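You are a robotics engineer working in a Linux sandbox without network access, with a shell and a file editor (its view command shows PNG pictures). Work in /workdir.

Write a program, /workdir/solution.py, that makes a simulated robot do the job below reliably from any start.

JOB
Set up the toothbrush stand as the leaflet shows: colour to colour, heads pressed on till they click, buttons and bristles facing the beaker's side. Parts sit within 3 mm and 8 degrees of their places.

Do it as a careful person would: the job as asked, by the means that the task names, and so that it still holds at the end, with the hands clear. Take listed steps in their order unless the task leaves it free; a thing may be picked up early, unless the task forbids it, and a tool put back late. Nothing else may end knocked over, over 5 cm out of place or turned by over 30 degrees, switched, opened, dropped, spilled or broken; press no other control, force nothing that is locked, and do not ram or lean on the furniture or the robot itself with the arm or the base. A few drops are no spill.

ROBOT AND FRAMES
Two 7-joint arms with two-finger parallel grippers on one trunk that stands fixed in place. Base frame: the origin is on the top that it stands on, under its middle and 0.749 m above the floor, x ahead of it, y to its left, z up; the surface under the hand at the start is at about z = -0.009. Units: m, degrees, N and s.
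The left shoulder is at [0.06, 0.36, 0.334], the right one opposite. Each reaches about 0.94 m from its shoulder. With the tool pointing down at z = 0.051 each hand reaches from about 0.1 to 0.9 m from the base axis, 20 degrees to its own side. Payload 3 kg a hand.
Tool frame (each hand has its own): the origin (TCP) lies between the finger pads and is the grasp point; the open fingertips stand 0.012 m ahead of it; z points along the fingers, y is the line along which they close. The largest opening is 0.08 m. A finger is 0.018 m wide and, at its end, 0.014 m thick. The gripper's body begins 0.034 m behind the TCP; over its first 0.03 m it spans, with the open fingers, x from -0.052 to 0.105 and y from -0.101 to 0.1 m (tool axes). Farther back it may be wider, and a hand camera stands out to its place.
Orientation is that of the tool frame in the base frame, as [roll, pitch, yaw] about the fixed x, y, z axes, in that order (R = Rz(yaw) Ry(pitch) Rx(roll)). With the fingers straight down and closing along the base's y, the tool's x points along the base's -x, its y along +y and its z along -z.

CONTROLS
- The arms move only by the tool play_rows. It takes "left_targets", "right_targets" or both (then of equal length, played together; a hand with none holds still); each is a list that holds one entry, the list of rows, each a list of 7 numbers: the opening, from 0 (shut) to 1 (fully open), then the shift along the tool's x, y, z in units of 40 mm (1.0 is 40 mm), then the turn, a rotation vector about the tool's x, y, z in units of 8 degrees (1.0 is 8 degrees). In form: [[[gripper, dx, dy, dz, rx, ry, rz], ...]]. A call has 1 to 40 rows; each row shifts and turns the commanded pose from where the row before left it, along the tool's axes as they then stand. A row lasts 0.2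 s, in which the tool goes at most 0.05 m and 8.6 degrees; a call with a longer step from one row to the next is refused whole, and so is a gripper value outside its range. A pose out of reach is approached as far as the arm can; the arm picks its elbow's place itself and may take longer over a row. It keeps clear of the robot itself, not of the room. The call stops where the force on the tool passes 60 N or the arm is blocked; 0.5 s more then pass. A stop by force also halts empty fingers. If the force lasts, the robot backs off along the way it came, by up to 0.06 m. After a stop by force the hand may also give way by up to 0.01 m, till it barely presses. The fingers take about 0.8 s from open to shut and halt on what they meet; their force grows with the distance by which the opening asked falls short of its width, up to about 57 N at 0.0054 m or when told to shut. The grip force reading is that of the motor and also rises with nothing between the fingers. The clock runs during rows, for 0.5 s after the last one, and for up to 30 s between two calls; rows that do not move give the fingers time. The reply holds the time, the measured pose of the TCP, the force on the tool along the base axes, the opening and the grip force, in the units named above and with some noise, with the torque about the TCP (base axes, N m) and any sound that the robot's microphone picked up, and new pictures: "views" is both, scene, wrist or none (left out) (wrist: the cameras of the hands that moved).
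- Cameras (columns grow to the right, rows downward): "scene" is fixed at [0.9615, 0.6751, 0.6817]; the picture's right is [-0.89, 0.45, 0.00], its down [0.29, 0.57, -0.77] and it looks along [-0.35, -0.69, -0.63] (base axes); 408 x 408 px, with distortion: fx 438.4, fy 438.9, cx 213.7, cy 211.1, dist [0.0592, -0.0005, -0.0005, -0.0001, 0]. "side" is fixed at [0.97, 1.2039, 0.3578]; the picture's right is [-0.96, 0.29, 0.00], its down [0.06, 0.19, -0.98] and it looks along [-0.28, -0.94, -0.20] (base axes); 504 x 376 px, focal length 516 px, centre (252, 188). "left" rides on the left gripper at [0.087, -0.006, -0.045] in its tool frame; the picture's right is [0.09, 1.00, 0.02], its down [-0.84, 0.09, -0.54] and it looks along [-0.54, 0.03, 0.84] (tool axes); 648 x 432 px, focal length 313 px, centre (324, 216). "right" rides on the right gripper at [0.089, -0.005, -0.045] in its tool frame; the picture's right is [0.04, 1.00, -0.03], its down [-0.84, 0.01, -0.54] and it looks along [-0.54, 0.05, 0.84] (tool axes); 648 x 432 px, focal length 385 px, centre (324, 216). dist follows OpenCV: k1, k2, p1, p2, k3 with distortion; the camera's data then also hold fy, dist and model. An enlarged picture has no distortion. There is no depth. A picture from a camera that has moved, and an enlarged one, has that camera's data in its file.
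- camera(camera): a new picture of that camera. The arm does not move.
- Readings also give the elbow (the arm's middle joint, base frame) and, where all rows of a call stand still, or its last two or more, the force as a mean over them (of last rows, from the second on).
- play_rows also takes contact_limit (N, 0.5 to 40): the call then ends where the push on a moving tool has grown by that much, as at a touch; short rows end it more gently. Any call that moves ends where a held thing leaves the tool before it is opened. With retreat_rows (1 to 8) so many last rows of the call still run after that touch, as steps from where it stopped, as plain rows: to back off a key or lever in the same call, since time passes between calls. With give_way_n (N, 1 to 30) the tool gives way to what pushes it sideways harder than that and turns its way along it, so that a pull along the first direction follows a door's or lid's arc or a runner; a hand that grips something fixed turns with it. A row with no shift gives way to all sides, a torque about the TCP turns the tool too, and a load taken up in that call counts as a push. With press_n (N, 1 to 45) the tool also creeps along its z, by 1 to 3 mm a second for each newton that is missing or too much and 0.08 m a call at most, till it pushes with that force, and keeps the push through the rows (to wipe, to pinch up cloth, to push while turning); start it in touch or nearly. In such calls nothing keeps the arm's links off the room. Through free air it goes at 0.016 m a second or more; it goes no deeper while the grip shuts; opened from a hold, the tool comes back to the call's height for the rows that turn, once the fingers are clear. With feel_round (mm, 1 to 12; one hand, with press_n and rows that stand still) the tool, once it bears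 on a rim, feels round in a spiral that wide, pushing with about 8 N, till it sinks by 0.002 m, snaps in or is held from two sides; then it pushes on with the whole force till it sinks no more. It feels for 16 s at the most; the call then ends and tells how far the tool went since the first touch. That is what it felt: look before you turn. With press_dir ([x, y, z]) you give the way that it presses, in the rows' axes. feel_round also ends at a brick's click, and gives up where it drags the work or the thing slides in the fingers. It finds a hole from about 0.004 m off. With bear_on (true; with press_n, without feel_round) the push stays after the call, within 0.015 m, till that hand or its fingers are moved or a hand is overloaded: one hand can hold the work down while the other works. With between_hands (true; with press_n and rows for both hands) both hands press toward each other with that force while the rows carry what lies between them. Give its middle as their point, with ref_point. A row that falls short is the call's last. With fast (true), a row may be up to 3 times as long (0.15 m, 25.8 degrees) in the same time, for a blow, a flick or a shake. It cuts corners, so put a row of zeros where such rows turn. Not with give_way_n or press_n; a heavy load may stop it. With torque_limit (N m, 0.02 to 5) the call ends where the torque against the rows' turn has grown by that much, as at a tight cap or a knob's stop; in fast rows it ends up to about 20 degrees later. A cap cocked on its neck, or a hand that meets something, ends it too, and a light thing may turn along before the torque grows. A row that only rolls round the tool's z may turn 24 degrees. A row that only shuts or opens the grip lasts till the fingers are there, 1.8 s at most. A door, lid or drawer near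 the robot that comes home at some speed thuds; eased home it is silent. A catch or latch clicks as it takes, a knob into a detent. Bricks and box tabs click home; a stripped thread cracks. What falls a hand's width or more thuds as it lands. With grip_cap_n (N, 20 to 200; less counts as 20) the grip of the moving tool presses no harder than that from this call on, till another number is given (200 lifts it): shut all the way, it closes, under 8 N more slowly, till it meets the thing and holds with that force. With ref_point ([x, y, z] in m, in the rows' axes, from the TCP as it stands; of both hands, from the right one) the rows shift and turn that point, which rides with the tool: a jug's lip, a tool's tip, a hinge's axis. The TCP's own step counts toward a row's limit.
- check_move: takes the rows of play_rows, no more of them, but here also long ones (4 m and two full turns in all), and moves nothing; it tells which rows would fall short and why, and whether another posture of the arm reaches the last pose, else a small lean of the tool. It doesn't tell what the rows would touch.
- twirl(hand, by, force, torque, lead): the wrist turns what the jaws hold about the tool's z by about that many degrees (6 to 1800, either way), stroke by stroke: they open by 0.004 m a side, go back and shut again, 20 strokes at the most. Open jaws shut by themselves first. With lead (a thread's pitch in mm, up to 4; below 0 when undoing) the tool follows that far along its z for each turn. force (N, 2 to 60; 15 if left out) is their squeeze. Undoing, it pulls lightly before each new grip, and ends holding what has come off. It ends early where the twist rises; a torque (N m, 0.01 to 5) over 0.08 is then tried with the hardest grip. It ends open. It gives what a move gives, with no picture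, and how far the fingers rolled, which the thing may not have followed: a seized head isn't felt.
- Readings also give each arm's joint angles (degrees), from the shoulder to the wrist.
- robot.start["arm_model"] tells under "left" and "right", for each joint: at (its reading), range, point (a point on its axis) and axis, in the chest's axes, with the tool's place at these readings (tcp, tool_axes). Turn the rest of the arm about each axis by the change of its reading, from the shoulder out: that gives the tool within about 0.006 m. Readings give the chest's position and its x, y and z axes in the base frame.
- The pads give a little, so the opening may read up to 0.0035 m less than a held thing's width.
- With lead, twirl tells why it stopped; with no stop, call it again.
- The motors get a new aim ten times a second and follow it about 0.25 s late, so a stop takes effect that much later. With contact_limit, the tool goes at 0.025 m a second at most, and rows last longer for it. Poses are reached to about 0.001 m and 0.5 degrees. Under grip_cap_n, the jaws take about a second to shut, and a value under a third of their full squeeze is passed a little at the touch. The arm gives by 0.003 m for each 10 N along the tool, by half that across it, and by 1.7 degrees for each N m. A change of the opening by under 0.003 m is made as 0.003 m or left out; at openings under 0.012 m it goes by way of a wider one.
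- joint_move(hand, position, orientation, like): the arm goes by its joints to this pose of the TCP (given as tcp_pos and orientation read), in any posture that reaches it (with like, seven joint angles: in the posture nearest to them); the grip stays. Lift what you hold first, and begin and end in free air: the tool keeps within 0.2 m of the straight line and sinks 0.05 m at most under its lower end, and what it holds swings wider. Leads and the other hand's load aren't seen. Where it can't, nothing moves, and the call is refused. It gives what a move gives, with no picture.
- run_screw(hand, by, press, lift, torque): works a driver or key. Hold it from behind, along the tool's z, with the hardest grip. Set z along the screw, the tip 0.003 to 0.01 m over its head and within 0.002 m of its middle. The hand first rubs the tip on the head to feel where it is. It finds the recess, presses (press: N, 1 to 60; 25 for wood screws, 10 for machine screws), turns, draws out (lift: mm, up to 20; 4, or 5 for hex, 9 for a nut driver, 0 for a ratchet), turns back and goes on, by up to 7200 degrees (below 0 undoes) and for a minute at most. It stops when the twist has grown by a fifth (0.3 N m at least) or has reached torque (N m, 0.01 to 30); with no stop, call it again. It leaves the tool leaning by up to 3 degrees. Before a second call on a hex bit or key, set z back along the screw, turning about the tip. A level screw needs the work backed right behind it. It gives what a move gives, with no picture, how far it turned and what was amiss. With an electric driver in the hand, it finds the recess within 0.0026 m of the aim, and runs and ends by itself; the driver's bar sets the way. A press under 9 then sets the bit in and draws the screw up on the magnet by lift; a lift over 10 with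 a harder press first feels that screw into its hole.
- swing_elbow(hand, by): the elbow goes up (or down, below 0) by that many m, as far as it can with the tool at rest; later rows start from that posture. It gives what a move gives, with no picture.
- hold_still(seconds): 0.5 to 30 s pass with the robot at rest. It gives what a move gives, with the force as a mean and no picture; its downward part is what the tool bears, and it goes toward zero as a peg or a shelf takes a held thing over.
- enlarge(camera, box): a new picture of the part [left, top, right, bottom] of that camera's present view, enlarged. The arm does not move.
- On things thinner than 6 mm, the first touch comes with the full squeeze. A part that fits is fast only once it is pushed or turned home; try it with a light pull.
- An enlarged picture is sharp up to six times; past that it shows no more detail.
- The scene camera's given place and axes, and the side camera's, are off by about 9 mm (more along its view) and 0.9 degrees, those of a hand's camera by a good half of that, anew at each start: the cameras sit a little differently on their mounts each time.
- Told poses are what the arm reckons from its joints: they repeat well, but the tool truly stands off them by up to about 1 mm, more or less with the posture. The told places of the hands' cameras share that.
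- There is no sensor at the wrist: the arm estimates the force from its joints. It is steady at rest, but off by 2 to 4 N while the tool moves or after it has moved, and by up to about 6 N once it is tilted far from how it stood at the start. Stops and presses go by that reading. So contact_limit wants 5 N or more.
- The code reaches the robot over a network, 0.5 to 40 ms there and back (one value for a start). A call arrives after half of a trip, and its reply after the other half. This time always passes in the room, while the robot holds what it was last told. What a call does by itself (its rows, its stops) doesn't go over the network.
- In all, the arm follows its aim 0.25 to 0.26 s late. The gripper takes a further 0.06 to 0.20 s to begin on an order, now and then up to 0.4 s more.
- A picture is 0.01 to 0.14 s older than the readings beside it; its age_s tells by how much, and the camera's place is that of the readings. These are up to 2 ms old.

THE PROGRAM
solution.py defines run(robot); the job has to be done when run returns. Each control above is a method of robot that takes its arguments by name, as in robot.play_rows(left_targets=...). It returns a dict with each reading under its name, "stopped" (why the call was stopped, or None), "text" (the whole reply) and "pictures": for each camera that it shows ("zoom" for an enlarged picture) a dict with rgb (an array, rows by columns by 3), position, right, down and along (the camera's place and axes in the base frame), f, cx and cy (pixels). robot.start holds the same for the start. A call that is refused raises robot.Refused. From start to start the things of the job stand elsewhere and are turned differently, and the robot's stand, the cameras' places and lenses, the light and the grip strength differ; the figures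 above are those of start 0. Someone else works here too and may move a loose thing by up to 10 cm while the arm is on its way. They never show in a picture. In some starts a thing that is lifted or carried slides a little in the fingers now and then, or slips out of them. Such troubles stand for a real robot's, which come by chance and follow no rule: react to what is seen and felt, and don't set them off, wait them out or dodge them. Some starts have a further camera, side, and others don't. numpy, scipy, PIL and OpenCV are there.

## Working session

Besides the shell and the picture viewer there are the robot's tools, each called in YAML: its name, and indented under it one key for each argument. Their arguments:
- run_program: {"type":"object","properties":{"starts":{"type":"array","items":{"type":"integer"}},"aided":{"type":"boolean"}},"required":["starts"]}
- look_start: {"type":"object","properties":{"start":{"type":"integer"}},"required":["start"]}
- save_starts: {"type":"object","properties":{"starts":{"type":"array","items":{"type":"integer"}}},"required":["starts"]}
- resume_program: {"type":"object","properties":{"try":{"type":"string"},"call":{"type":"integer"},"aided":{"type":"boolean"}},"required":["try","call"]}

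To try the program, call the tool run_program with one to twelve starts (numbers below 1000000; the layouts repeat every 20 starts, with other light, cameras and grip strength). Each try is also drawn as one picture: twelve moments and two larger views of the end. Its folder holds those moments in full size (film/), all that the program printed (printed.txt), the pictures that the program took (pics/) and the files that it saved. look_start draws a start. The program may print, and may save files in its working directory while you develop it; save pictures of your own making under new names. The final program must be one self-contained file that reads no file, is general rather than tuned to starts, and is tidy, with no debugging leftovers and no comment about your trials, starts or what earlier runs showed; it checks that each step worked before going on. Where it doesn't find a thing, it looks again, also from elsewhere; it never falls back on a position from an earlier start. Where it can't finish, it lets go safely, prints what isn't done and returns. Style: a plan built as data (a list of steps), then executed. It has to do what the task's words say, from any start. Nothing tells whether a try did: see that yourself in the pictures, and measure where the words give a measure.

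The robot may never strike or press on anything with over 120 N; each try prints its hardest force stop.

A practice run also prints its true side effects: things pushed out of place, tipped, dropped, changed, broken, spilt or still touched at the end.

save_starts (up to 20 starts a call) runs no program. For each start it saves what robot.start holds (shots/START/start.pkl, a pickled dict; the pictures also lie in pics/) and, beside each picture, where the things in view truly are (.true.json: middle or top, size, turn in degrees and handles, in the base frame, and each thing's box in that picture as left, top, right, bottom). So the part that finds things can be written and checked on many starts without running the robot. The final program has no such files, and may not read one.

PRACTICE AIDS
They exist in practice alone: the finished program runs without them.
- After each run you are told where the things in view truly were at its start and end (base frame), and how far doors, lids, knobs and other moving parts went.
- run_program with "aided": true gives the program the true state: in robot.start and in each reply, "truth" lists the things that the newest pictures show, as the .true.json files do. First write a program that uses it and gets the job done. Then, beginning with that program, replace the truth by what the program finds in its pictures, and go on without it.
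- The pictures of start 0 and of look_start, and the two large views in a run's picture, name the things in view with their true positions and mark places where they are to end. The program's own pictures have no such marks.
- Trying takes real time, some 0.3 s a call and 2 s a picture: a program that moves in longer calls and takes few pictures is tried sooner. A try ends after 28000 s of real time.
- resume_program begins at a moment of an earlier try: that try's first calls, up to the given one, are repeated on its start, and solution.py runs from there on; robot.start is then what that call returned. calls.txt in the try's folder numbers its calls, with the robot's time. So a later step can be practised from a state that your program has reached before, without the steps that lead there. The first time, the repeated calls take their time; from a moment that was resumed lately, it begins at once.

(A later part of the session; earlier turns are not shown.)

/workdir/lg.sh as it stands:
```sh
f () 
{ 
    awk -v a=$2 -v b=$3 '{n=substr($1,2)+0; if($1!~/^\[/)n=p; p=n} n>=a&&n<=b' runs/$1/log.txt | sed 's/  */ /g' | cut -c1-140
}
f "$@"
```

```bash
cd /workdir && sed -n 268,312p src/60_job.py; cat src/40_hand.py
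```

```text
    def lever(self, hand):
        """Eases the held ring up a tray's rim while a fingertip keeps the tray down; lets go of it unless it has come free.

        It is free if that fingertip, set down farther out, lands on the rim: the tray has not come along.
        """
        ring, outward = hand.load, -TRIAL_SHIFT * self.scene.inward(self.scene.middle(hand.load))
        stroke = self.planner.levering(ring, hand.aim)
        hand.press(12, stroke)
        note("levered", hand.pose[:3, 3] * 1e3, hand.force, hand.reply[f"{hand.name}_wrist_torque"], hand.width)
        hand.ease()
        levered = min(stroke, key=lambda pose: turns_between(pose, hand.aim))
        over, beside = shift(z=0.012) @ levered, shift(*outward) @ shift(z=0.012) @ levered
        if hand.width > 0.015:
            hand.edge(over, beside)
            free = all(hand.feel(shift(z=-depth) @ beside, 0.002) for depth in (0.009, 0.01))
            note("  trial", free, hand.pose[2, 3] - levered[2, 3], hand.width)
            if free and hand.width > 0.015:
                return True
            hand.edge(beside, over, levered)
        hand.load = None
        hand.set_jaws(hand.release + 0.003)
        hand.edge(shift(z=0.002) @ hand.aim, shift(z=0.004) @ stroke[0], shift(z=0.02) @ stroke[0])
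        hand.move(stroke[0] @ shift(z=-HOVER), step=0.015)
        return False

    def let_go(self, hand):
        hand.load.pose, hand.load = hand.pose @ hand.held, None
        hand.set_jaws(hand.release)
        hand.move(*[hand.aim @ shift(z=-z) for z in (0.003, 0.007, 0.012, 0.02, HOVER)], step=0.015)

    def look_in_hand(self, hand, *framed, shaken=False):
        """Measures how the part sits in the fingers, in which a shaken one may have swung; returns the view."""
        part, pads = hand.load, hand.pose @ shift(z=0.005)
        part.pose = hand.pose @ hand.held
        view = hand.picture(np.concatenate([self.scene.skin(part), *framed]), 0.012)
        self.scene.cover([view], part)
        spread = [0.0015, 0.0005, 0.002, 1.5, 3, 3 if part.kind in ("handle", "tube") else 0.01]
        fits = {swing: self.scene.measure(part, pads @ turn(y=swing) @ inverse(pads) @ part.pose, [view], spread, 0.003, 6, pads)
                for swing in ((0, -4, 4, -8, 8, -13, 13) if shaken else (0,))}
        pose, share = fits[max(fits, key=lambda swing: fits[swing][1] - abs(swing) / 400)]
        change = inverse(hand.pose) @ pose @ inverse(hand.held)
        note("in hand %.2f" % share, change[:3, 3] * 1e3, turn_of(change), "w %.1f" % (hand.width * 1e3))
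        if share < 0.4:
            raise Setback(f"the {part} is not seen in the fingers")


# ---------------------------------------------------------------- arms

TOOL_DOWN = frame(axes=np.diag([-1.0, 1.0, -1.0]))
FULL_OPENING, SHUT = 0.08, 0.004
FINGERTIP = 0.012


class Hand:
    """One arm with its gripper and camera."""

    def __init__(self, robot, name):
        self.robot, self.name = robot, name
        self.side = 1 if name == "left" else -1
        self.shoulder = np.add(robot.start["chest position"], robot.start["arm_model"][name]["point"][0])
        self.clicked = False
        self.read(robot.start)
        self.aim, self.opening = self.pose, self.width
        picture = robot.start["pictures"].get(name) or robot.camera(camera=name)["pictures"][name]
        first = View(picture)
        self.mount, self.f, self.size = inverse(self.pose) @ first.told, first.f, first.size
        self.correction, self.balance = np.eye(4), np.ones(3)
        self.load = self.held = self.release = None

    def read(self, reply):
        def own(key):
            return np.array(reply[f"{self.name}_{key}"])

        self.reply = reply
        self.pose = frame(own("tcp_pos"), Rotation.from_euler("xyz", own("orientation"), degrees=True).as_matrix())
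        self.force, self.width, self.joints = own("force"), float(own("width")), own("joint angles")
        self.clicked |= any(sound in (reply.get("heard") or "") for sound in ("snap", "click"))

    def empty(self):
        return self.width < 2.5 * MM

    def posture(self, poses):
        """For tool poses, with the elbow up: the wrist's place, the forearm's direction, the wrist's bend and roll."""
        x, z, tip = (poses[..., :3, i] for i in (0, 2, 3))
        forearm = usual = unit((tip - self.shoulder) * (1, 1, 0)) - 0.3 * UP
        for _ in range(6):
            outward = unit(across(forearm, z) * np.sign(dot(across(forearm, z), usual)) + 0.05 * across(usual, z))
            wrist = tip - 0.207 * z - 0.088 * outward - self.shoulder
            span = np.clip(np.linalg.norm(wrist, axis=-1, keepdims=True), 0.1, 0.719)
            at_wrist = np.arccos((span ** 2 + 0.3928 ** 2 - 0.3266 ** 2) / (2 * span * 0.3928))
            rise = np.arcsin(unit(wrist)[..., 2:]) - at_wrist - np.radians(12.1)
            forearm = unit(wrist * (1, 1, 0)) * np.cos(rise) + UP * np.sin(rise)
        bend = np.degrees(np.arctan2(dot(forearm, outward), dot(forearm, z)))[..., 0]
        roll = np.arctan2(dot(np.cross(outward, x), z), -dot(outward, x))[..., 0]
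        return wrist + self.shoulder, forearm, bend, wrap(self.side * np.degrees(roll) + 45) - 45

    def strain(self, poses):
        """0 for easy poses, about 1 where the arm comes to the end of its reach or of a joint."""
        wrist, _, bend, roll = self.posture(poses)
        span = np.linalg.norm(wrist - self.shoulder, axis=-1)
        near = distance(poses[..., :2, 3] - 0.207 * poses[..., :2, 2], self.shoulder[:2])
        return np.max([0 * span, (span - 0.62) / 0.08, (0.3 - span) / 0.09, (20 - bend) / 45,
                       (np.abs(roll + 45) - 120) / 35, (0.35 - near) / 0.075], 0)

    def path(self, targets, step=0.045, swing=8.0):
        """Poses in short steps along straight lines through the targets, rolling the way the wrist has room."""
        poses, roll = [self.aim], self.joints[6]
        for target in targets:
            start = poses[-1]
            change = inverse(start) @ target
            lean = unit(np.cross(UP, change[:3, 2])) * angle_between(UP, change[:3, 2])
            new_roll = self.posture(target)[3]
            expected = self.side * (roll - new_roll)
            twist = turn_of(turn(*-lean) @ change)[2]
            if abs(twist) > 10:
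                twist = expected + wrap(twist - expected)
            count = int(max(np.linalg.norm(change[:3, 3]) / step, np.hypot(np.linalg.norm(lean), twist) / swing)) + 1
            poses += [start @ shift(*t * change[:3, 3]) @ turn(*t * lean) @ turn(z=t * twist)
                      for t in np.arange(1, count + 1) / count]
            roll = new_roll
        return poses

    def rows(self, poses):
        changes = [inverse(a) @ b for a, b in zip(poses, poses[1:])]
        grip = np.clip(self.opening / FULL_OPENING, 0, 1)
        rows = [np.r_[grip, c[:3, 3] / 0.04, turn_of(c) / 8].tolist() for c in changes]
        return {f"{self.name}_targets": [rows]}

    def reaches(self, *targets):
        poses = self.path(targets, 0.1, 25)
        try:
            reply = self.robot.check_move(**self.rows(poses[:-1:len(poses) // 40 + 1] + poses[-1:]))
        except self.robot.Refused:
            return False
        return "fall short" not in reply["text"]

    def play(self, poses, **options):
        """Follows the poses; returns why the arm stopped early, if it did."""
        for first in range(0, len(poses) - 1, 40):
            batch = poses[first:first + 41]
            try:
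                self.read(self.robot.play_rows(**self.rows(batch), **options))
            except self.robot.Refused as refusal:
                raise Setback(f"the {self.name} arm refused a move: {refusal}") from refusal
            self.aim = self.pose if self.reply["stopped"] else batch[-1]
            if self.reply["stopped"]:
                return self.reply["stopped"]
        return None

    def move(self, *targets, step=0.045):
        """Moves through free air and comes to rest."""
        for _ in range(3):
            stopped = self.play(self.path(targets + targets[-1:] * 2, step))
            if stopped:
                raise Setback(f"the {self.name} arm {stopped}")
            if self.load and self.empty():
                raise Setback(f"the {self.load} has slipped out")
            miss = inverse(self.aim) @ self.pose
            if np.linalg.norm(miss[:3, 3]) < 3 * MM and np.linalg.norm(turn_of(miss)) < 1.5:
                self.aim = self.aim @ nudge(0.3 * np.r_[miss[:3, 3], turn_of(miss)])
                return
            note("resync", miss[:3, 3] * 1e3, turn_of(miss), self.joints)
            self.aim, targets = self.pose, targets[-1:]
            if np.linalg.norm(miss[:3, 3]) > 0.04:
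                break
        raise Setback(f"the {self.name} arm fell short")

    def edge(self, *targets):
        """Moves slowly, for where the hand may be in touch with something."""
        self.play(self.path(targets, 0.002, 1.5))

    def unwind(self, target):
        """Goes to the target by the joints, in a posture like the one at the start."""
        orientation = Rotation.from_matrix(target[:3, :3]).as_euler("xyz", degrees=True)
        self.read(self.robot.joint_move(hand=self.name, position=target[:3, 3].tolist(), orientation=orientation.tolist(),
                                        like=list(self.robot.start[f"{self.name}_joint angles"])))
        self.aim = self.pose

    def feel(self, target, step=0.003):
        """Moves straight toward the target till something is met; returns how far short of it that was."""
        start = self.aim
        way = unit(target[:3, 3] - start[:3, 3])
        if not self.play(self.path([target], step), contact_limit=6.5):
            return 0.0
        short = (target[:3, 3] - self.pose[:3, 3]) @ way
        self.aim = shift(*-short * way) @ target
        return short

    def press(self, force, poses):
        """Pushes along the fingers with a force while following the poses."""
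        self.play(poses, press_n=force)
        self.aim = self.aim @ shift(z=(inverse(self.aim) @ self.pose)[2, 3])

    def ease(self):
        self.press(2, [self.aim] * 9)

    def set_jaws(self, opening, **options):
        self.opening = opening
        return self.play([self.aim] * 3, **options)

    def tune(self, correction, views, white):
        """Adopts the camera's true mounting, and balances its colours on points of the stand that its views show."""
        for view in views:
            view.pose = view.told @ correction
        colour = colour_at(views, white) / STAND_TINT
        self.correction, self.balance = correction, self.balance * colour[1] / colour
        for view in views:
            view.balance = self.balance

    def camera_pose(self, pose=None):
        return (self.pose if pose is None else pose) @ self.mount @ self.correction

    def facing(self, target, distance, bearing, dip):
        """The tool pose from which the camera looks at the target along a bearing, dipping below the level."""
        eye = self.camera_pose(np.eye(4))
        pose = turn(z=bearing) @ turn(y=dip - 90 + angle_between(eye[:3, 2], UP)) @ TOOL_DOWN
        return shift(*target - carry(pose @ eye, (0, 0, distance))) @ pose

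    def picture(self, points=None, margin=0.0):
        """A picture enlarged so that it just holds the points and a margin round them."""
        low, span = np.zeros(2), self.size
        if points is not None:
            seen = carry(inverse(self.camera_pose()), np.reshape(points, (-1, 3)))
            depth = np.maximum(seen[:, 2:], 0.02)
            pixels = self.size / 2 + self.f * seen[:, :2] / depth
            first = np.clip((pixels - self.f * margin / depth).min(0), 0, self.size)
            last = np.clip((pixels + self.f * margin / depth).max(0), 0, self.size)
            span = np.ceil(self.size * max(1 / 6, *(last - first) / self.size))
            low = np.clip(np.round((first + last - span) / 2), 0, self.size - span)
        reply = self.robot.enlarge(camera=self.name, box=[int(v) for v in (*low, *low + span)])
        fingers = [carry(self.pose, corners_of(box + [[-MM], [MM]])) for box in hand_boxes(self.width)[:6]]
        return View(reply["pictures"]["zoom"], self.correction, fingers, self.balance)
```

```bash
cd /workdir && cat src/20_vision.py; cat dev/base.py; cat dev/x_slid.py
```

```text
# ---------------------------------------------------------------- pictures

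# A paint's hue, how far the hue may stray, and its least saturation.
PAINTS = {"teal": (172, 17, 0.34), "warm": (47, 34, 0.22), "purple": (280, 35, 0.13), "red": (355, 14, 0.4)}
HUES = {"teal": 175, "orange": 33, "purple": 275, "yellow": 55}


def sample(image, pixels):
    """The image's values at the given (column, row) places; zero outside it."""
    flat = pixels.reshape(-1, pixels.shape[-2], 2).astype(np.float32)
    return cv2.remap(image, flat, None, cv2.INTER_LINEAR).reshape(pixels.shape[:-1] + image.shape[2:])


class View:
    """A picture with the pose of its camera."""

    def __init__(self, picture, correction=np.eye(4), fingers=(), balance=np.ones(3)):
        self.rgb = picture["rgb"]
        axes = Rotation.from_matrix(np.transpose([picture[k] for k in ("right", "down", "along")]))
        self.told = frame(picture["position"], axes.as_matrix())
        self.pose = self.told @ correction
        self.f = picture["f"]
        self.centre = np.array([picture["cx"], picture["cy"]]) - 0.5
        self.size = np.array(self.rgb.shape[1::-1])
        self.fingers, self.balance = fingers, balance
        self._slopes, self._paints = None, {}
        self.hide(np.zeros((0, 3)))

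    def hide(self, points, walls=()):
        """Notes at each pixel from what depth on the fingers, the points and the walls cover the view."""
        def fill(solids):
            for corners in solids:
                seen = carry(inverse(self.pose), corners)
                cv2.fillConvexPoly(self.cover, cv2.convexHull(self.pixels(seen).astype(np.int32)), seen[:, 2].mean())

        self.cover = np.full(self.rgb.shape[:2], 9, np.float32)
        fill(walls)
        seen = carry(inverse(self.pose), points)
        seen = seen[(seen[:, 2] > 0.02) & self.shows(self.pixels(seen), -40)]
        seen = seen[np.argsort(-seen[:, 2])]
        for pixel, depth in zip(np.round(self.pixels(seen)).astype(int).tolist(), seen[:, 2].tolist()):
            cv2.circle(self.cover, pixel, round(self.f * 3 * MM / depth), depth, -1)
        fill(self.fingers)

    def sees(self, seen):
        """Which of some points, given in the camera's frame, are in the picture and not covered."""
        pixels = self.pixels(seen)
        column, row = np.clip(np.round(pixels), 0, self.size - 1).astype(int).T
        return self.shows(pixels) & (seen[:, 2] > 0.02) & (seen[:, 2] < self.cover[row, column] + 4 * MM)

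    def paint(self, name):
        """How much each pixel, up to 1, looks like the named paint."""
        if name not in self._paints:
            self._paints[name] = self._paint(name).astype(np.float32)
        return self._paints[name]

    def _paint(self, name):
        rgb = cv2.GaussianBlur(self.rgb.astype(np.float32), (0, 0), 0.7)
        if name == "pale":
            usual, light = np.percentile(rgb[::4, ::4, 0], (50, 99))
            return np.clip((rgb[..., 0] - usual) / (light - usual + 1), -0.2, 1) - 0.3
        hue, strength, value = cv2.split(cv2.cvtColor((rgb + 4) * np.float32(self.balance / 255), cv2.COLOR_RGB2HSV))
        if name == "strength":
            return strength
        if name == "table":
            blue = strength * ramp(np.abs(hue - 203), 45, 35)
            usual = max(np.percentile(blue[::4, ::4], 88), 0.12)
            return ramp(blue, 0.3 * usual, 0.65 * usual)
        if name == "white":
            level = value * (1 - strength)
            dark, light = np.percentile(level[::3, ::3], (35, 99.7))
            return ramp(level, dark, 0.5 * (dark + light)) * ramp(strength, 0.3, 0.18)
        if name == "slim":
            return ramp(cv2.morphologyEx(np.log(value * (1 - strength) + 0.1), cv2.MORPH_TOPHAT, self.patch(0.02)), 0.05, 0.3)
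        if name == "ridge":
            rise = cv2.morphologyEx(np.log(value + 0.1), cv2.MORPH_TOPHAT, self.patch(0.01))
            return cv2.dilate(ramp(rise, 0.05, 0.2) * ramp(np.abs(hue - 180), 70, 45), np.ones((3, 3)))
        if name == "hole":
            return ramp(cv2.morphologyEx(np.log(value + 0.1), cv2.MORPH_BLACKHAT, self.patch(0.017)), 0.05, 0.3)
        if name == "bristle":
            blue = strength * ramp(np.abs(hue - 204), 35, 20)
            return ramp(cv2.morphologyEx(blue, cv2.MORPH_TOPHAT, self.patch(0.025)), 0.08, 0.26)
        middle, width, weakest = PAINTS[name]
        off = np.abs(wrap(hue - middle))
        like = ramp(off, width + 5, width - 5) * ramp(strength, weakest - 0.08, weakest + 0.08) * ramp(value, 0.05, 0.12)
        glare = ramp(np.median(self.rgb, -1), 225, 245)
        return np.maximum(like, glare * cv2.morphologyEx(like, cv2.MORPH_CLOSE, np.ones((int(self.f / 35) | 1,) * 2)))

    def patch(self, width):
        """A square of pixels that is about so wide on the table."""
        return np.ones((int(self.f * width / max(self.pose[2, 3], 0.1)) | 1,) * 2)

    def painted(self, name):
        """This view with one paint in place of its colours."""
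        view = copy.copy(self)
        view.rgb, view._slopes = np.dstack([120 * self.paint(name) + 60] * 3), None
        return view

    def pixels(self, points):
        """Pixels of points in the camera's frame."""
        return self.centre + self.f * points[..., :2] / np.maximum(points[..., 2:], 0.005)

    def project(self, points):
        return self.pixels(carry(inverse(self.pose), points))

    def shows(self, pixels, margin=3):
        return np.all((pixels > margin) & (pixels < self.size - 1 - margin), -1)

    def slopes(self, pixels, normals):
        """How fast the colour changes along the normals, less what it changes across them."""
        if self._slopes is None:
            smooth = cv2.GaussianBlur(np.log(self.rgb.astype(np.float32) + 40), (0, 0), 1.0)
            self._slopes = [cv2.Sobel(smooth, -1, *order, scale=0.125) for order in ((1, 0), (0, 1))]
        gx, gy = (sample(g, pixels) for g in self._slopes)
        nx, ny = normals[..., :1], normals[..., 1:]
        along = np.linalg.norm(gx * nx + gy * ny, axis=-1)
        return np.maximum(along - np.linalg.norm(gy * nx - gx * ny, axis=-1), 0)


def colour_at(views, points):
    """The mean shares of red, green and blue at some points."""
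    raw, balanced = [np.full((1, 3), 255.0)], [np.ones((1, 3))]
    for view in views:
        raw.append(sample(view.rgb, view.project(points))[view.sees(carry(inverse(view.pose), points))] + 4.0)
        balanced.append(raw[-1] * view.balance)
    raw, balanced = np.concatenate(raw), np.concatenate(balanced)
    return np.average(balanced / balanced.sum(1, keepdims=True), 0, 1.02 - ramp(raw.max(1), 235, 255))


def hue_at(views, points):
    return cv2.cvtColor(np.float32([[colour_at(views, points)]]), cv2.COLOR_RGB2HSV)[0, 0, 0]


def outline(view, shape, to_camera):
    """The edge points of a shape that a view shows, with their pixels and their normals there."""
    points, ways = shape.edges(inverse(to_camera)[:3, 3])
    pixels = view.pixels(carry(to_camera, points))
    normals = unit(view.pixels(carry(to_camera, points + 0.05 * ways)) - pixels)[:, ::-1] * (1, -1)
    keep = view.sees(carry(to_camera, points))
    return points[keep], pixels[keep], normals[keep]


def edges_near(view, pixels, normals, reach, count=5):
    """The strongest edges of the picture along each normal: their offsets in pixels and weights."""
    steps = np.arange(-int(reach) - 1, int(reach) + 2)
    slope = view.slopes(pixels[:, None] + normals[:, None] * steps[:, None], normals[:, None])
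    before, here, after = slope[:, :-2], slope[:, 1:-1], slope[:, 2:]
    peak = np.where((here > before) & (here >= after), here, 0)
    offset = steps[1:-1] + np.clip(0.5 * (after - before) / np.maximum(2 * here - before - after, 1e-6), -1, 1)
    best = np.argsort(-peak, 1)[:, :count]
    peak, offset = np.take_along_axis(peak, best, 1), np.take_along_axis(offset, best, 1)
    return offset, peak ** 2 / (peak ** 2 + 0.04 ** 2)


def align(views, shape, to_camera, spread, reach, first=0.0):
    """Fits a shape's edges to those in pictures.

    to_camera(x, view) places the shape for the unknowns x, which are expected within spread of zero;
    reach is how far off the edges may be at first.
    Returns x, the share of the outline that lies on an edge, and the doubt left in x.
    """
    spread = np.asarray(spread, float)
    x, share, normal = np.zeros(len(spread)) + first, 0.0, np.eye(len(spread))
    for width in reach * np.array([1, 0.6, 0.3, 0.15, 0.05, 0]):
        rows = []
        for view in views:
            placed = to_camera(x * spread, view)
            points, pixels, normals = outline(view, shape, placed)
            if len(points) < 8:
                continue
            per_metre = view.f / np.median(carry(placed, points)[:, 2])
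            sigma = max(width * per_metre, 0.15 * MM * per_metre, 0.7)
            moved = [view.pixels(carry(to_camera((x + d) * spread, view), points)) for d in np.eye(len(x)) * 1e-3]
            jacobian = ((np.array(moved) - pixels) * normals).sum(-1).T * 1e3
            offset, weight = edges_near(view, pixels, normals, min(2.5 * sigma + 2, 120))
            rows.append((jacobian / sigma, offset / sigma, weight))
        if not rows:
            return 0 * x, 0.0, spread
        jacobian, offset, weight = (np.concatenate(v) for v in zip(*rows))
        step = np.zeros(len(x))
        for narrow in (1, 1, 1, 1.4, 1.4, 1.4) if width else (1,) * 5:
            pull = weight * np.exp(-0.5 * (narrow * (offset - (jacobian @ step)[:, None])) ** 2)
            total = pull.sum(1) + 1e-9
            trust = total / (total + 0.15)
            weighted = jacobian.T * trust * 0.25
            normal = weighted @ jacobian + np.eye(len(x))
            step = np.linalg.solve(normal, weighted @ ((pull * offset).sum(1) / total) - x)
        x += step
        share = ((np.abs(offset - (jacobian @ step)[:, None]) < 2) & (weight > 0.2)).any(1).mean()
    return x * spread, share, np.sqrt(np.diag(inverse(normal))) * spread


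def align_widely(views, shape, to_camera, spread, reach, tries, enough=0.85):
    """As align, from several first guesses; keeps the best."""
    guesses = np.random.default_rng(0).normal(size=(tries, len(spread)))
    best = align(views, shape, to_camera, spread, reach)
    for first in guesses:
        if best[1] >= enough:
            break
        best = max(best, align(views, shape, to_camera, spread, reach, first), key=lambda fit: fit[1])
    return best
import glob,pickle,sys,time,json,os
sys.path.insert(0,'/workdir')
from mont import mont
for _f in sorted(glob.glob('/workdir/src/*.py')): exec(compile(open(_f).read(),_f,'exec'))
np.set_printoptions(precision=2,suppress=True,linewidth=170)
def draw(view,items,scale=1):
    im=cv2.resize(view.rgb[:,:,::-1].copy(),None,fx=scale,fy=scale,interpolation=cv2.INTER_CUBIC)
    for shape,pose in items:
        _,px,n=outline(view,shape,inverse(view.pose)@pose)
        for p in (px+0.5)*scale-0.5: cv2.circle(im,tuple(np.round(p*8).astype(int)),8,(0,255,0),-1,cv2.LINE_AA,3)
    return im
NOTES=[]
def note(*a): NOTES.append(' '.join(str(x) for x in a))
def mkparts(): return {(k,c):Part(k,c) for k,c in [(k,c) for k in('handle','ring','head') for c in COLOURS]+[('beaker',None),('tube',None)]}
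def mkview(l,c=np.eye(4),w=.08): return View(l['pic'],c,[carry(l['pose'],corners_of(b+np.array([[-1],[1]])*MM)) for b in hand_boxes(w)[:6]])
NAMES={'handle':'toothbrush handle','ring':'marker ring','head':'brush head','beaker':'rinsing beaker','tube':'travel toothpaste'}
def errors(S,T):
    o=[]
    for (k,c),p in S.parts.items():
        ts=[t for t in T if t['name']==NAMES[k]]
        if p.pose is None: o.append(f'{p} MISSING'); continue
        m=S.middle(p)+(p.pose[:3,0]*1.5*S.scale if k=='head' else 0)
        t=ts[COLOURS.index(c)] if k in('handle','ring') and len(ts)==4 else min(ts,key=lambda t:np.linalg.norm(m-t['centre']))
        e=(m-t['centre'])*1e3; y=wrap(heading(p.pose[:3,1])-t['yaw'],180 if k=='tube' else 360) if k in('handle','head','tube') else 0
        if np.abs(e).max()>2.2 or abs(y)>8 or abs(p.tilt()-t['tilt'])>5: o.append(f'{p} {e} yaw {y:.0f} tilt {p.tilt():.0f}/{t["tilt"]}')
    return o
def load(run):
    D=pickle.load(open(f'/workdir/runs/{run}/data.pkl','rb')); fs=sorted(glob.glob(f'/workdir/runs/{run}/pics/*_zoom.png'),key=lambda f:int(os.path.basename(f).split('_')[0]))
    for v,f in zip(D['views'],fs): v['file']=f
    D['n0']=n0=[v['n'] for v in D['views'] if v['stand'] is not None][0]
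    if 'balance' not in D['hands'][0]:
        S=getscene(D,n0)
        for h,name in zip(D['hands'],('left','right')):
            V=[getview(D,k) for k in range(n0-12,n0)]; c=colour_at([v for v in V if v.info['hand']==name],S.on_stand(circle(10,-8)+(*WELLS['beaker'][:2],0)))/STAND_TINT
            h['balance']=c[1]/c
    return D
def getview(D,n):
    v=[v for v in D['views'] if v['n']==n][0]
    t=v['told']; pic=dict(rgb=cv2.imread(v['file'])[:,:,::-1].copy(),position=t[:3,3],right=t[:3,0],down=t[:3,1],along=t[:3,2],f=v['f'],cx=v['centre'][0]+.5,cy=v['centre'][1]+.5)
    h=D['hands'][v['hand']=='right']; V=View(pic,h['correction'],v['fingers'],h.get('balance',np.ones(3))); V.info=v; return V
def getscene(D,n):
    v=[v for v in D['views'] if v['n']==n][0]
    S=Scene.__new__(Scene); vars(S).update(D['scene']); S.parts=mkparts()
    for k,(p,s,h) in v['parts'].items(): S.parts[k].pose,S.parts[k].seated,S.parts[k].hue=p,s,h
    if v['stand'] is not None: S.stand=v['stand']
    if v.get('trays') is not None: S.trays=v['trays']
    return S
def overlay(D,n,S=None):
    V=getview(D,n); S=S or getscene(D,n)
    im=draw(V,[(p.shape,p.pose@sized(S.scale)) for p in S.known()]+[(TRAY,t) for t in S.trays])
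    cv2.putText(im,str(n),(5,20),0,.7,(0,0,255),2); return im
def sheet(ims,cols,out='/tmp/o.png',w=640):
    ims=[cv2.resize(i,(w,w*i.shape[0]//i.shape[1]),interpolation=cv2.INTER_AREA) for i in ims]
    h=max(i.shape[0] for i in ims); ims=[cv2.copyMakeBorder(i,0,h-i.shape[0],0,0,0) for i in ims]
    ims+=[0*ims[0]]*(-len(ims)%cols)
    cv2.imwrite(out,np.vstack([np.hstack(ims[i:i+cols]) for i in range(0,len(ims),cols)]))
class FakeRobot:
    class Refused(Exception): pass
    def __init__(s,n=0): s.start=pickle.load(open(f'/workdir/shots/{n}/start.pkl','rb'))
    def check_move(s,**k): return dict(text='ok')
def getjob(D,n):
    j=Job(FakeRobot(0)); S=getscene(D,n); j.parts=S.parts; j.scene=S
    for h,d in zip(j.hands,D['hands']):
        h.mount,h.shoulder,h.correction=d['mount'],d['shoulder'],d['correction']; h.aim=h.pose=shift(.45,.47*h.side,.43)@TOOL_DOWN
    j.planner=Planner(S,j.hands,lambda *a:True); return j
def plan_view(S,extra=(),out='/tmp/o.png'):
    im=np.full((600,1100,3),255,np.uint8); px=lambda p:(int(550-p[1]*650),int(620-p[0]*650))
    for pts,c,r in((S.things(),(0,0,255),1),(S.ledges(),(0,0,0),1),(S.spots,(255,0,0),2),*extra):
        for p in pts: cv2.circle(im,px(p),r,c,-1)
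    cv2.polylines(im,[np.array([px(p) for p in S.edge[:,0]])],True,(120,120,120)); cv2.imwrite(out,im)
def arm_points(name,joints,n=0):
    st=pickle.load(open(f'/workdir/shots/{n}/start.pkl','rb')); m=st['arm_model'][name]; T=shift(*st['chest position']); out=[]
    for at,p,ax,q in zip(m['at'],m['point'],m['axis'],joints):
        out.append(carry(T,p)); T=T@shift(*p)@turn(*np.array(ax)*(q-at))@shift(*-np.array(p))
    return np.array(out+[carry(T,m['tcp'])])
SLIDE=0.0001
_lis=Job.lower_into_seat
def _lis2(self,hand):
    if hand.load.kind=='head':
        hand.held=hand.held@turn(z=np.random.uniform(-20,20))
    _lis(self,hand)
    if hand.load.kind=='head':
        global SLIDE; SLIDE=-1
Job.lower_into_seat=_lis2
_st=Job.straighten
def _st2(self,hand):
    global SLIDE; SLIDE=1
    _st(self,hand)
Job.straighten=_st2
```

```bash
cd /workdir && sed -n 312,320p src/60_job.py; cat src/10_shapes.py; cat dev/x_twist2.py; cat build.sh; ls dev
```

```text
            raise Setback(f"the {part} is not seen in the fingers")
        part.pose, hand.held = pose, inverse(hand.pose) @ pose
        return view

    def look_at_seat(self, hand, shaken=False):
        """Measures the held part and, in the same view, the stand or handle that is to take it; returns whether that is seen."""
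        part, scene = hand.load, self.scene
        mouth = carry(scene.seat(part), circle(0.02 if part.kind in STATIONS else 0.05, -0.015))
        view = self.look_in_hand(hand, mouth, shaken=shaken)


# ---------------------------------------------------------------- shapes
# All shapes are in mm at their nominal size: z runs up from the foot, x is the way a part faces.

COLOURS = ("teal", "orange", "purple", "yellow")


class Loft:
    """A solid of oval sections (z, half depth, half width, drawn as an edge?), listed round its skin."""

    def __init__(self, sections, place=np.eye(4), bore=None):
        self.z, self.a, self.b, self.sharp = np.array(sections, float).T
        self.place, self.bore = place, bore
        self.outer = slice(0, int(np.argmax(self.z)) + 1)

    def point(self, i, t, angle):
        z, a, b = (v[i] + t * (v[i + 1] - v[i]) for v in (self.z, self.a, self.b))
        return np.stack(np.broadcast_arrays(a * np.cos(angle), b * np.sin(angle), z), -1)

    def facing(self, i, t, angle, eye):
        """The cosine between the skin's normal and the way to the eye."""
        here = self.point(i, t, angle)
        normal = np.cross(self.point(i, t, angle + 1e-4) - here, self.point(i, t + 1e-4, angle) - here)
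        return (unit(normal * 1e8) * unit(eye - here)).sum(-1)

    def holds(self, points):
        x, y, z = np.moveaxis(carry(inverse(self.place), points), -1, 0)
        a, b = (np.interp(z, self.z[self.outer], v[self.outer], 1e-6, 1e-6) + 1e-6 for v in (self.a, self.b))
        inside = (x / a) ** 2 + (y / b) ** 2 < 0.94
        if self.bore:
            inside &= (z < self.bore[0]) | (np.hypot(x, y) > a - self.bore[1])
        return inside

    def edges(self, eye, pitch):
        """Points and directions of the outline and the sharp rims as seen from the eye."""
        eye = carry(inverse(self.place), eye)
        points, ahead = [], []
        sweep = np.linspace(0, 2 * np.pi, 145)
        last = len(self.z) - 1
        for i in range(last):
            count = int(abs(self.z[i + 1] - self.z[i]) / pitch + 0.5)
            if count == 0 or self.z[i + 1] < self.z[i]:
                continue
            t = (np.arange(count) + 0.5) / count
            face = self.facing(i, t[:, None], sweep, eye)
            row, col = np.nonzero(face[:, 1:] * face[:, :-1] < 0)
            angle = sweep[col] + sweep[1] * face[row, col] / (face[row, col] - face[row, col + 1])
            points.append(self.point(i, t[row], angle))
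            ahead.append(self.point(i, t[row] + 0.01, angle))
        for i in np.flatnonzero(self.sharp):
            angle = np.linspace(0, 2 * np.pi, max(16, int(np.pi * (self.a[i] + self.b[i]) / pitch)), False)
            sides = [(j, t) for j, t in ((i - 1, 1.0), (i, 0.0)) if 0 <= j < last]
            angle = angle[np.max([self.facing(j, t, angle, eye) for j, t in sides], 0) > 0]
            points.append(self.point(*sides[0], angle))
            ahead.append(self.point(*sides[0], angle + 0.01))
        points, ahead = (carry(self.place, np.concatenate(v)) for v in (points, ahead))
        return points, unit(ahead - points)

    def skin(self, pitch):
        found = []
        for i in range(len(self.z) - 1):
            length = np.hypot(self.z[i + 1] - self.z[i], self.b[i + 1] - self.b[i])
            for t in np.linspace(0, 1, int(length / pitch) + 1, False):
                radius = self.b[i] + t * (self.b[i + 1] - self.b[i])
                count = 4 * int(1.6 * radius / pitch + 1.5)
                found.append(self.point(i, t, np.linspace(0, 2 * np.pi, count, False)))
        return carry(self.place, np.concatenate(found))


class Shape:
    """Solids, and lines printed on them (each a pair: points in order, their normals)."""

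    def __init__(self, lofts, lines=(), pitch=2.0):
        self.lofts, self.lines, self.pitch = lofts, lines, pitch
        if lofts:
            self.skin = np.concatenate([loft.skin(4.0) for loft in lofts])
            self.height = self.skin[:, 2].max()

    def edges(self, eye):
        found = [loft.edges(eye, self.pitch) for loft in self.lofts]
        for points, normals in self.lines:
            seen = (unit(eye - points) * normals).sum(-1) > 0.12
            found.append((points[seen], unit(np.gradient(points, axis=0))[seen]))
        points, ways = (np.concatenate(v) for v in zip(*found))
        if self.lofts:
            steps = np.geomspace(0.7, self.height * 1.1 + 15, 36)
            rays = points[:, None] + unit(eye - points)[:, None] * steps[:, None]
            hidden = np.any([loft.holds(rays).any(1) for loft in self.lofts], 0)
            points, ways = points[~hidden], ways[~hidden]
        return points, ways


def oval(x, y, a, b):
    angle = np.linspace(0, 2 * np.pi, int(1.2 * (a + b)), False)
    return np.stack([x + a * np.cos(angle), y + b * np.sin(angle), 0 * angle], -1), UP


def straight(start, end):
    return np.linspace(start, end, int(np.linalg.norm(np.subtract(end, start)) / 5)), UP


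def sides(half_x, half_y, corner):
    """The four sides of a rectangle, short of its corners."""
    x, y = half_x - corner, half_y - corner
    return ([straight((s * half_x, -y, 0), (s * half_x, y, 0)) for s in (-1, 1)]
            + [straight((-x, s * half_y, 0), (x, s * half_y, 0)) for s in (-1, 1)])


def border(half_x, half_y, z=0.0, count=6, extent=0.85):
    """Points along the sides of a rectangle."""
    along = np.linspace(-extent, extent, count)
    return np.array([(s * half_x, t * half_y, z) for s in (-1, 1) for t in along]
                    + [(t * half_x, s * half_y, z) for s in (-1, 1) for t in along])


def circle(radius, z, count=8):
    angle = np.linspace(0, 2 * np.pi, count, False)
    return np.stack([radius * np.cos(angle), radius * np.sin(angle), 0 * angle + z], -1)


def grid(xs, ys, zs):
    return np.array(list(itertools.product(xs, ys, zs)), float)


# The stand's frame lies in the middle of its top face, with x toward the beaker's side.
STAND_HALF = (68.0, 120.0)
STAND_HEIGHT = 28.0
STAND_TINT = (1.05, 1.0, 0.88)
SOCKETS = [(-40.0, y) for y in (-87.0, -29.0, 29.0, 87.0)]
WELLS = {"beaker": (30.0, -58.0, 27.6), "tube": (30.0, 58.0, 16.6)}
DEPTHS = {"handle": 19.8, "beaker": 11.3, "tube": 16.0}
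STATIONS = {"ring": 118.0, "head": 127.3}
SHAFT_TOP, NECK_TOP = 147.0, 56.4
STAND = Shape([], [oval(x, y, 19.3, 21.3) for x, y in SOCKETS]
              + [oval(x, y, r, r) for x, y, r in WELLS.values()] + sides(*STAND_HALF, 16))

# A tray's frame lies in the middle of its rim, the leaflet's in the middle of its lower edge.
TRAY_HALF = (125.0, 100.0)
TRAY_RIM, TRAY_FLOOR = 9.5 * MM, 3.7 * MM
TRAY = Shape([], sides(*TRAY_HALF, 20))
TRAY_LEDGES = np.concatenate([border(125 - d, 100 - d, z, 80, 0.97) for d, z in ((0, 0), (2.2, 2), (4.3, 0), (5, -3))]
                             + [circle(2.5, z, 4) + (4.5, y, 0) for y in (-67, -22, 22, 67) for z in (-2, 2, 6)])
LEAFLET = Shape([], [straight((0, -205, 0), (0, 205, 0))] + [straight((0, y, 0), (-260, y, 0)) for y in (-210, 210)])
LEAFLET_SLOPE = 65.0


def printed(loft, z, angle):
    z, angle = np.broadcast_arrays(np.asarray(z, float), np.radians(angle))
    a, b = (np.interp(z, loft.z, v) for v in (loft.a, loft.b))
    return (np.stack([a * np.cos(angle), b * np.sin(angle), z], -1),
            unit(np.stack([b * np.cos(angle), a * np.sin(angle), 0 * z], -1)))


def handle_shape():
    body = Loft([(0, 0, 0, 0), (0, 11.6, 13.2, 1), (6, 12.1, 13.8, 0), (62, 12.1, 13.8, 0), (85, 12, 13.6, 0),
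                 (105, 10.8, 12.3, 0), (118, 9.3, 10.8, 1), (118, 5.5, 5.5, 1), (126, 5.5, 5.5, 1),
                 (127, 4.3, 4.3, 0), (127, 2.35, 2.35, 1), (146, 2.35, 2.35, 1), (147, 1.5, 1.5, 1), (147, 0, 0, 0)])
    panel = [printed(body, np.linspace(26.3, 98.2, 48), side) for side in (-34.8, 34.8)]
    panel += [printed(body, z, np.linspace(-34.8, 34.8, 10)) for z in (26.3, 98.2)]
    return Shape([body], panel, 1.5)


SHAPES = {
    "handle": handle_shape(),
    "ring": Shape([Loft([(0, 5.9, 5.9, 0), (0, 10, 10, 1), (0.5, 10.3, 10.3, 0), (8.5, 10.3, 10.3, 0),
                         (9, 10, 10, 1), (9, 6.7, 6.7, 1), (8, 5.9, 5.9, 1), (0, 5.9, 5.9, 0)], bore=(0, 4.3))],
                  pitch=1.0),
    "head": Shape([Loft([(0, 0, 0, 0), (0, 7.5, 7.5, 1), (22.4, 7.1, 7.1, 0), (40, 3.9, 3.9, 0), (58, 3.3, 3.3, 0)]),
                   Loft([(-3.5, 0, 0, 0), (-3.5, 5, 5, 1), (-1.3, 6.8, 6.8, 1), (3.2, 6.8, 6.8, 1),
                         (3.2, 6.2, 6.2, 0), (10.6, 6.2, 6.2, 1), (10.6, 0, 0, 0)], shift(z=63.2) @ turn(y=90))],
                  pitch=1.0),
    "beaker": Shape([Loft([(0, 0, 0, 0), (0, 25.8, 25.8, 1), (75, 28.1, 28.1, 1), (75, 25.4, 25.4, 1),
                           (4, 23.3, 23.3, 0), (4, 0, 0, 0)], bore=(4, 2.6))]),
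    "tube": Shape([Loft([(0, 0, 0, 0), (0, 14.7, 14.7, 1), (21.1, 14.7, 14.7, 1), (50, 12.7, 16.8, 0),
                         (80, 8.1, 19, 0), (117, 1.3, 21.8, 0), (124, 1.3, 22, 1), (124, 0, 0, 0)])]),
}

# What each part looks like: a paint ("own" is its colour), its weight, and points that show it from most sides.
LOOKS = {
    "handle": [("own", 1.0, grid([0], [0], [8, 18, 104, 112])), ("own", 0.4, grid([0], [-10, 10], [40, 60, 80])),
               ("own", -0.3, grid([0], [-24, 24], [30, 90])), ("own", -0.3, grid([0], [0], [-20, 142])),
               ("white", 0.2, [(0, 0, 124)])],
    "ring": [("own", 1.3, circle(8.2, 6)), ("own", -1.0, circle(18, 6)), ("hole", 0.2, [(0, 0, 8)])],
    "head": [("bristle", 0.9, grid([7], [-3, 3], [62, 66])), ("bristle", -0.4, [(-2, 0, 64), (0, 0, 40)]),
             ("white", 0.5, grid([0], [0], [8, 18, 28, 40, 66])), ("white", -0.4, circle(17, 22, 4))],
    "beaker": [("ridge", 1.3, circle(26.8, 75, 16)), ("ridge", -0.5, circle(19, 75)), ("ridge", -0.5, circle(35, 75))],
    "tube": [("red", 0.8, grid([-8, 8], [-8, 8], [10])), ("white", 0.2, grid([0], [0], [60, 85, 110])),
             ("white", 0.4, grid([0], [-18, 18], [112, 121])), ("white", -0.4, grid([0], [-30, 30], [70, 118]))],
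}
LYING_HEAD = [("slim", 0.7, grid([0], [0], [12, 28, 44, 64])), ("slim", 0.4, grid([0], [-4.5, 4.5], [4, 16])),
              ("slim", -0.5, grid([0], [-8, 8], [44, 52])), ("slim", -0.5, [(0, -14, 12), (0, 14, 12), (0, 0, -7), (0, 0, 78)])]
# How high a part's axis is when the part lies on its side.
LYING = {"handle": 12.1, "ring": 10.3, "head": 7.4, "beaker": 27.0, "tube": 14.7}
def run(robot):
    h=min((Hand(robot,n) for n in('left','right')),key=lambda h:h.width); h.opening=0
    def say(tag):
        T=robot.camera(camera='scene')['truth']
        print(tag,[(t['name'][-4:],t['yaw'],t['centre'][2]) for t in T if distance(t['centre'][:2],h.pose[:2,3])<.012],h.force,h.reply.get('heard'),h.reply[h.name+'_wrist_torque'])
    say('start')
    for f,a in((12,7),(12,7),(25,7),(25,7),(40,7),(40,7)):
        h.press(f,[h.aim]*8+[h.aim@turn(z=-t) for t in np.linspace(0,a,6)]); say(str(f))
    h.ease()
cd /workdir; cat src/*.py dev/harness.py $1 > solution.py; python3 -m pyflakes solution.py 2>/dev/null; python3 -c "import ast;ast.parse(open('solution.py').read())"
acc.py
base.py
cal5.pkl
cals.pkl
collect.py
ed.py
exp1.py
exp2.py
exp3.py
exp_arm.py
final.py
final_043.py
harness.py
lib0.py
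mkres.py
plansim.py
props.py
resume.py
src_014
src_016
src_026
src_031
src_041
src_043
src_old
t1.py
t10.py
t11.py
t12.py
t13.py
t2.py
t3.py
t4.py
t5.py
t6.py
t7.py
t8.py
t9.py
twist.py
x_drop.py
x_lever.py
x_pry.py
x_rake.py
x_rel.py
x_riders.py
x_rings.py
x_slid.py
x_twist.py
x_twist2.py
```

```bash
cd /workdir && bash lg.sh 044_start285 355 400 | cut -c1-200; python3 dev/twist.py 36 | tail -30
```

```text
[360 p74] pressed 55.6 False [ 7.6 -1.9 -0.5]
[364 p75] look head (yellow) 0.60 0.11 [-2. 0. 0.1] [0.5 0.6 1.2]
[364 p75] SETBACK the head (yellow) has not clicked
[364 p75] STEP fit head yellow 1 523.1 242.5
[369 p76] look head (yellow) 0.65 0.32 [-0.1 0.3 0.3] [ 0.1 0.1 -0.7]
[370 p76] pick head (yellow) left 0.1 [475.5 194.3 182. ] lean 0 turn 180 open 20.5
[373 p76] gripped 6.7 of 7.8 0.0 
[379 p76] pressed 54.0 False [ 5.2 -1.6 -0.4]
[383 p77] look head (yellow) 0.61 0.12 [-0.5 -0.9 -0.2] [ 0.1 -0.2 0.2]
[383 p77] sits head (yellow) [-0.8 -0.7 -0.3] 0.9 0.2
[383 p77] STEP fit beaker None 0 547.4 242.5
[383 p77] sits beaker [ 52.4 -260.9 -12.9] 0.0 0.0
twist hold handturn slide offset high scaleTraceback (most recent call last):
  File "/workdir/dev/twist.py", line 25, in <module>
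    print(len(R),np.percentile([r[3] for r in R],[5,25,50,75,95]), np.std([r[4] for r in R],0))
                 ~~~~~~~~~~~~~^^^^^^^^^^^^^^^^^^^^^^^^^^^^^^^^^^^
    return _quantile_unchecked(
        a, q, axis, out, overwrite_input, method, keepdims, weights)
    return _ureduce(a,
                    func=_quantile_ureduce_func,
    ...<5 lines>...
                    overwrite_input=overwrite_input,
                    method=method)
    r = func(a, **kwargs)
    result = _quantile(arr,
                       quantiles=q,
    ...<2 lines>...
                       out=out,
                       weights=wgt)
    slices_having_nans = np.isnan(arr[-1, ...])
                                  ~~~^^^^^^^^^
IndexError: index -1 is out of bounds for axis 0 with size 0
```

```bash
cd /workdir && bash lg.sh 044_start285 255 365 | cut -c1-160; python3 dev/twist.py 036 2>&1| tail -40
```

```text
[255 p58] gripped 6.6 of 7.8 0.0 
[259 p59] TRUTH in hand [-0.5 -0.8 -0.6] yaw -4 tilt 0
[259 p59] in hand 0.84 [-0.5 -2.2 -0.8] [-0.3 0.7 0. ] w 6.6
[259 p59] handle 0.89 [ 0.8 -0.3 -0. ]
[261 p59] lowered [ 1.3 -0.5 12.2] [-0.1 -1. -1. ]
[263 p59] heard snap
[263 p59] pressed 32.7 True [ 3.6 -2.8 -0. ]
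[267 p60] look head (teal) 0.79 0.52 [-0.7 0.3 0.7] [ 0. -0.2 -3.9]
[267 p60] sits head (teal) [-0. -0.7 0.7] -4.0 0.2
[267 p60] STEP fit head orange 0 389.1 242.5
[274 p61] look head (orange) 0.85 0.66 [-1.5 3. 1.3] [ 0.1 -0.2 -0.2]
[275 p61] pick head (orange) left 0.8 [460.9 289.7 51. ] lean 0 turn 180 open 20.5
[278 p61] gripped 6.7 of 7.8 0.0 
[279 p61] SETBACK forced drop head (orange) [461. 289.8 32.4]
[282 p61] SETBACK dropped
[284 p61] STEP fit head orange 1 407.8 242.5
[290 p62] look head (orange) 0.92 1.03 [-0.8 3.5 1.3] [-0.1 -0.2 0.1]
 TRUTH off by 124: brush head [0.462, 0.288, 0.037] 28.0 0
[291 p62] pick head (orange) left 1.1 [474.2 414.6 51. ] lean 0 turn 90 open 28.1
[294 p62] gripped 6.7 of 7.8 0.0 
[298 p63] in hand 0.83 [ 0.5 -2. -1.6] [-0.1 0.3 -0. ] w 6.6
[298 p63] handle 0.83 [-0.2 1. -0. ]
[300 p63] lowered [-0.1 -0.7 12.8] [ 0.4 -0.8 -0.9]
[302 p63] heard snap
[302 p63] pressed 31.6 True [ 2.7 -2.5 0.7]
[306 p64] look head (orange) 0.88 1.06 [-0.5 0.7 0.5] [-0.6 0. 0.2]
[306 p64] sits head (orange) [-0.2 0.3 0.5] 0.2 0.6
[306 p64] STEP fit head purple 0 437.4 242.5
[311 p65] look head (purple) 0.80 0.64 [-0. 1. 1.] [0.2 0. 0.1]
[312 p65] pick head (purple) left 2.4 [451. 446.8 51. ] lean 0 turn 180 open 20.5
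[315 p65] gripped 6.7 of 7.8 0.0 
[319 p66] in hand 0.87 [-0.4 -2.1 -0.6] [ 0. 1.2 -0. ] w 6.6
[319 p66] handle 0.89 [-1.4 -0.5 -0.3]
[321 p66] lowered [-0.3 -0.6 11.9] [ 1.1 -0.2 -0.8]
[323 p66] heard snap
[323 p66] pressed 33.1 True [ 3.2 -2.6 -0.2]
[327 p67] look head (purple) 0.81 0.39 [-0.9 0.4 0.1] [-0.2 -0.2 -2.2]
[327 p67] sits head (purple) [-0.6 0.1 0.1] -2.2 0.3
[327 p67] STEP fit head yellow 0 467.8 242.5
[339 p71] tray 0.97 [478.5 373.5 7.7]
[339 p71] tray 0.19 [795.2 265.5 7.7]
[339 p71] follow stand 0.83 [ 0.2 -1.6 0. ] [-0. -0. -0.1]
[339 p71] head (yellow) 0.95 0.81 [460.1 287.3 3.3] 1.0
[340 p72] closer 0.76 [460.2 287.4 3.5] 1.0
[344 p73] look head (yellow) 0.82 0.66 [-2.1 2.3 1.1] [ 0.1 -0.2 0.6]
[345 p73] pick head (yellow) left 0.7 [458.9 288.9 51. ] lean 0 turn 180 open 20.5
[348 p73] gripped 6.6 of 7.8 0.0 
[352 p74] TRUTH in hand [-0.5 -1.4 0.8] yaw -41 tilt 0
[352 p74] in hand 0.77 [-0.7 -1.6 0.6] [0.9 0.6 0. ] w 6.5
[352 p74] handle 0.90 [-1.3 -0. -0.5]
[354 p74] lowered [ 0.9 -0.1 12.3] [ 1.3 -0.1 -0.8]
[360 p74] pressed 55.6 False [ 7.6 -1.9 -0.5]
[364 p75] look head (yellow) 0.60 0.11 [-2. 0. 0.1] [0.5 0.6 1.2]
[364 p75] SETBACK the head (yellow) has not clicked
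[364 p75] STEP fit head yellow 1 523.1 242.5
twist hold handturn slide offset high scale
9 75 1 1.5 [0.3 1. ] 0.1 1.05 037_start175
3 75 63 0.2 [ 0.7 -0.1] 0.5 1.02 041_start233
-3 105 43 0.3 [ 0.2 -0. ] 0.8 1.02 041_start233
-4 180 -78 -0.5 [ 0.3 -0.3] 0.8 1.02 041_start233
-3 90 -50 -0.1 [ 0.  -0.3] 0.8 1.02 041_start233
-14 -120 63 0.7 [0.2 0.2] 0.3 1.05 041_start235
3 75 -29 0.2 [0.5 0. ] 0.3 1.05 041_start235
4 165 27 1.3 [ 0.5 -0.6] -0.1 1.07 044_start280
-4 180 -39 -0.6 [0.1 0.2] -0.3 0.99 044_start285
-41 180 65 0.7 [-0.8  2.4] -0.3 0.99 044_start285
-6 90 4 -0.1 [0.2 0.2] 0.2 1.05 044_start294
70 [-1.4 -0.5 -0.1  0.3  0.8] [0.96 0.6 ]
```

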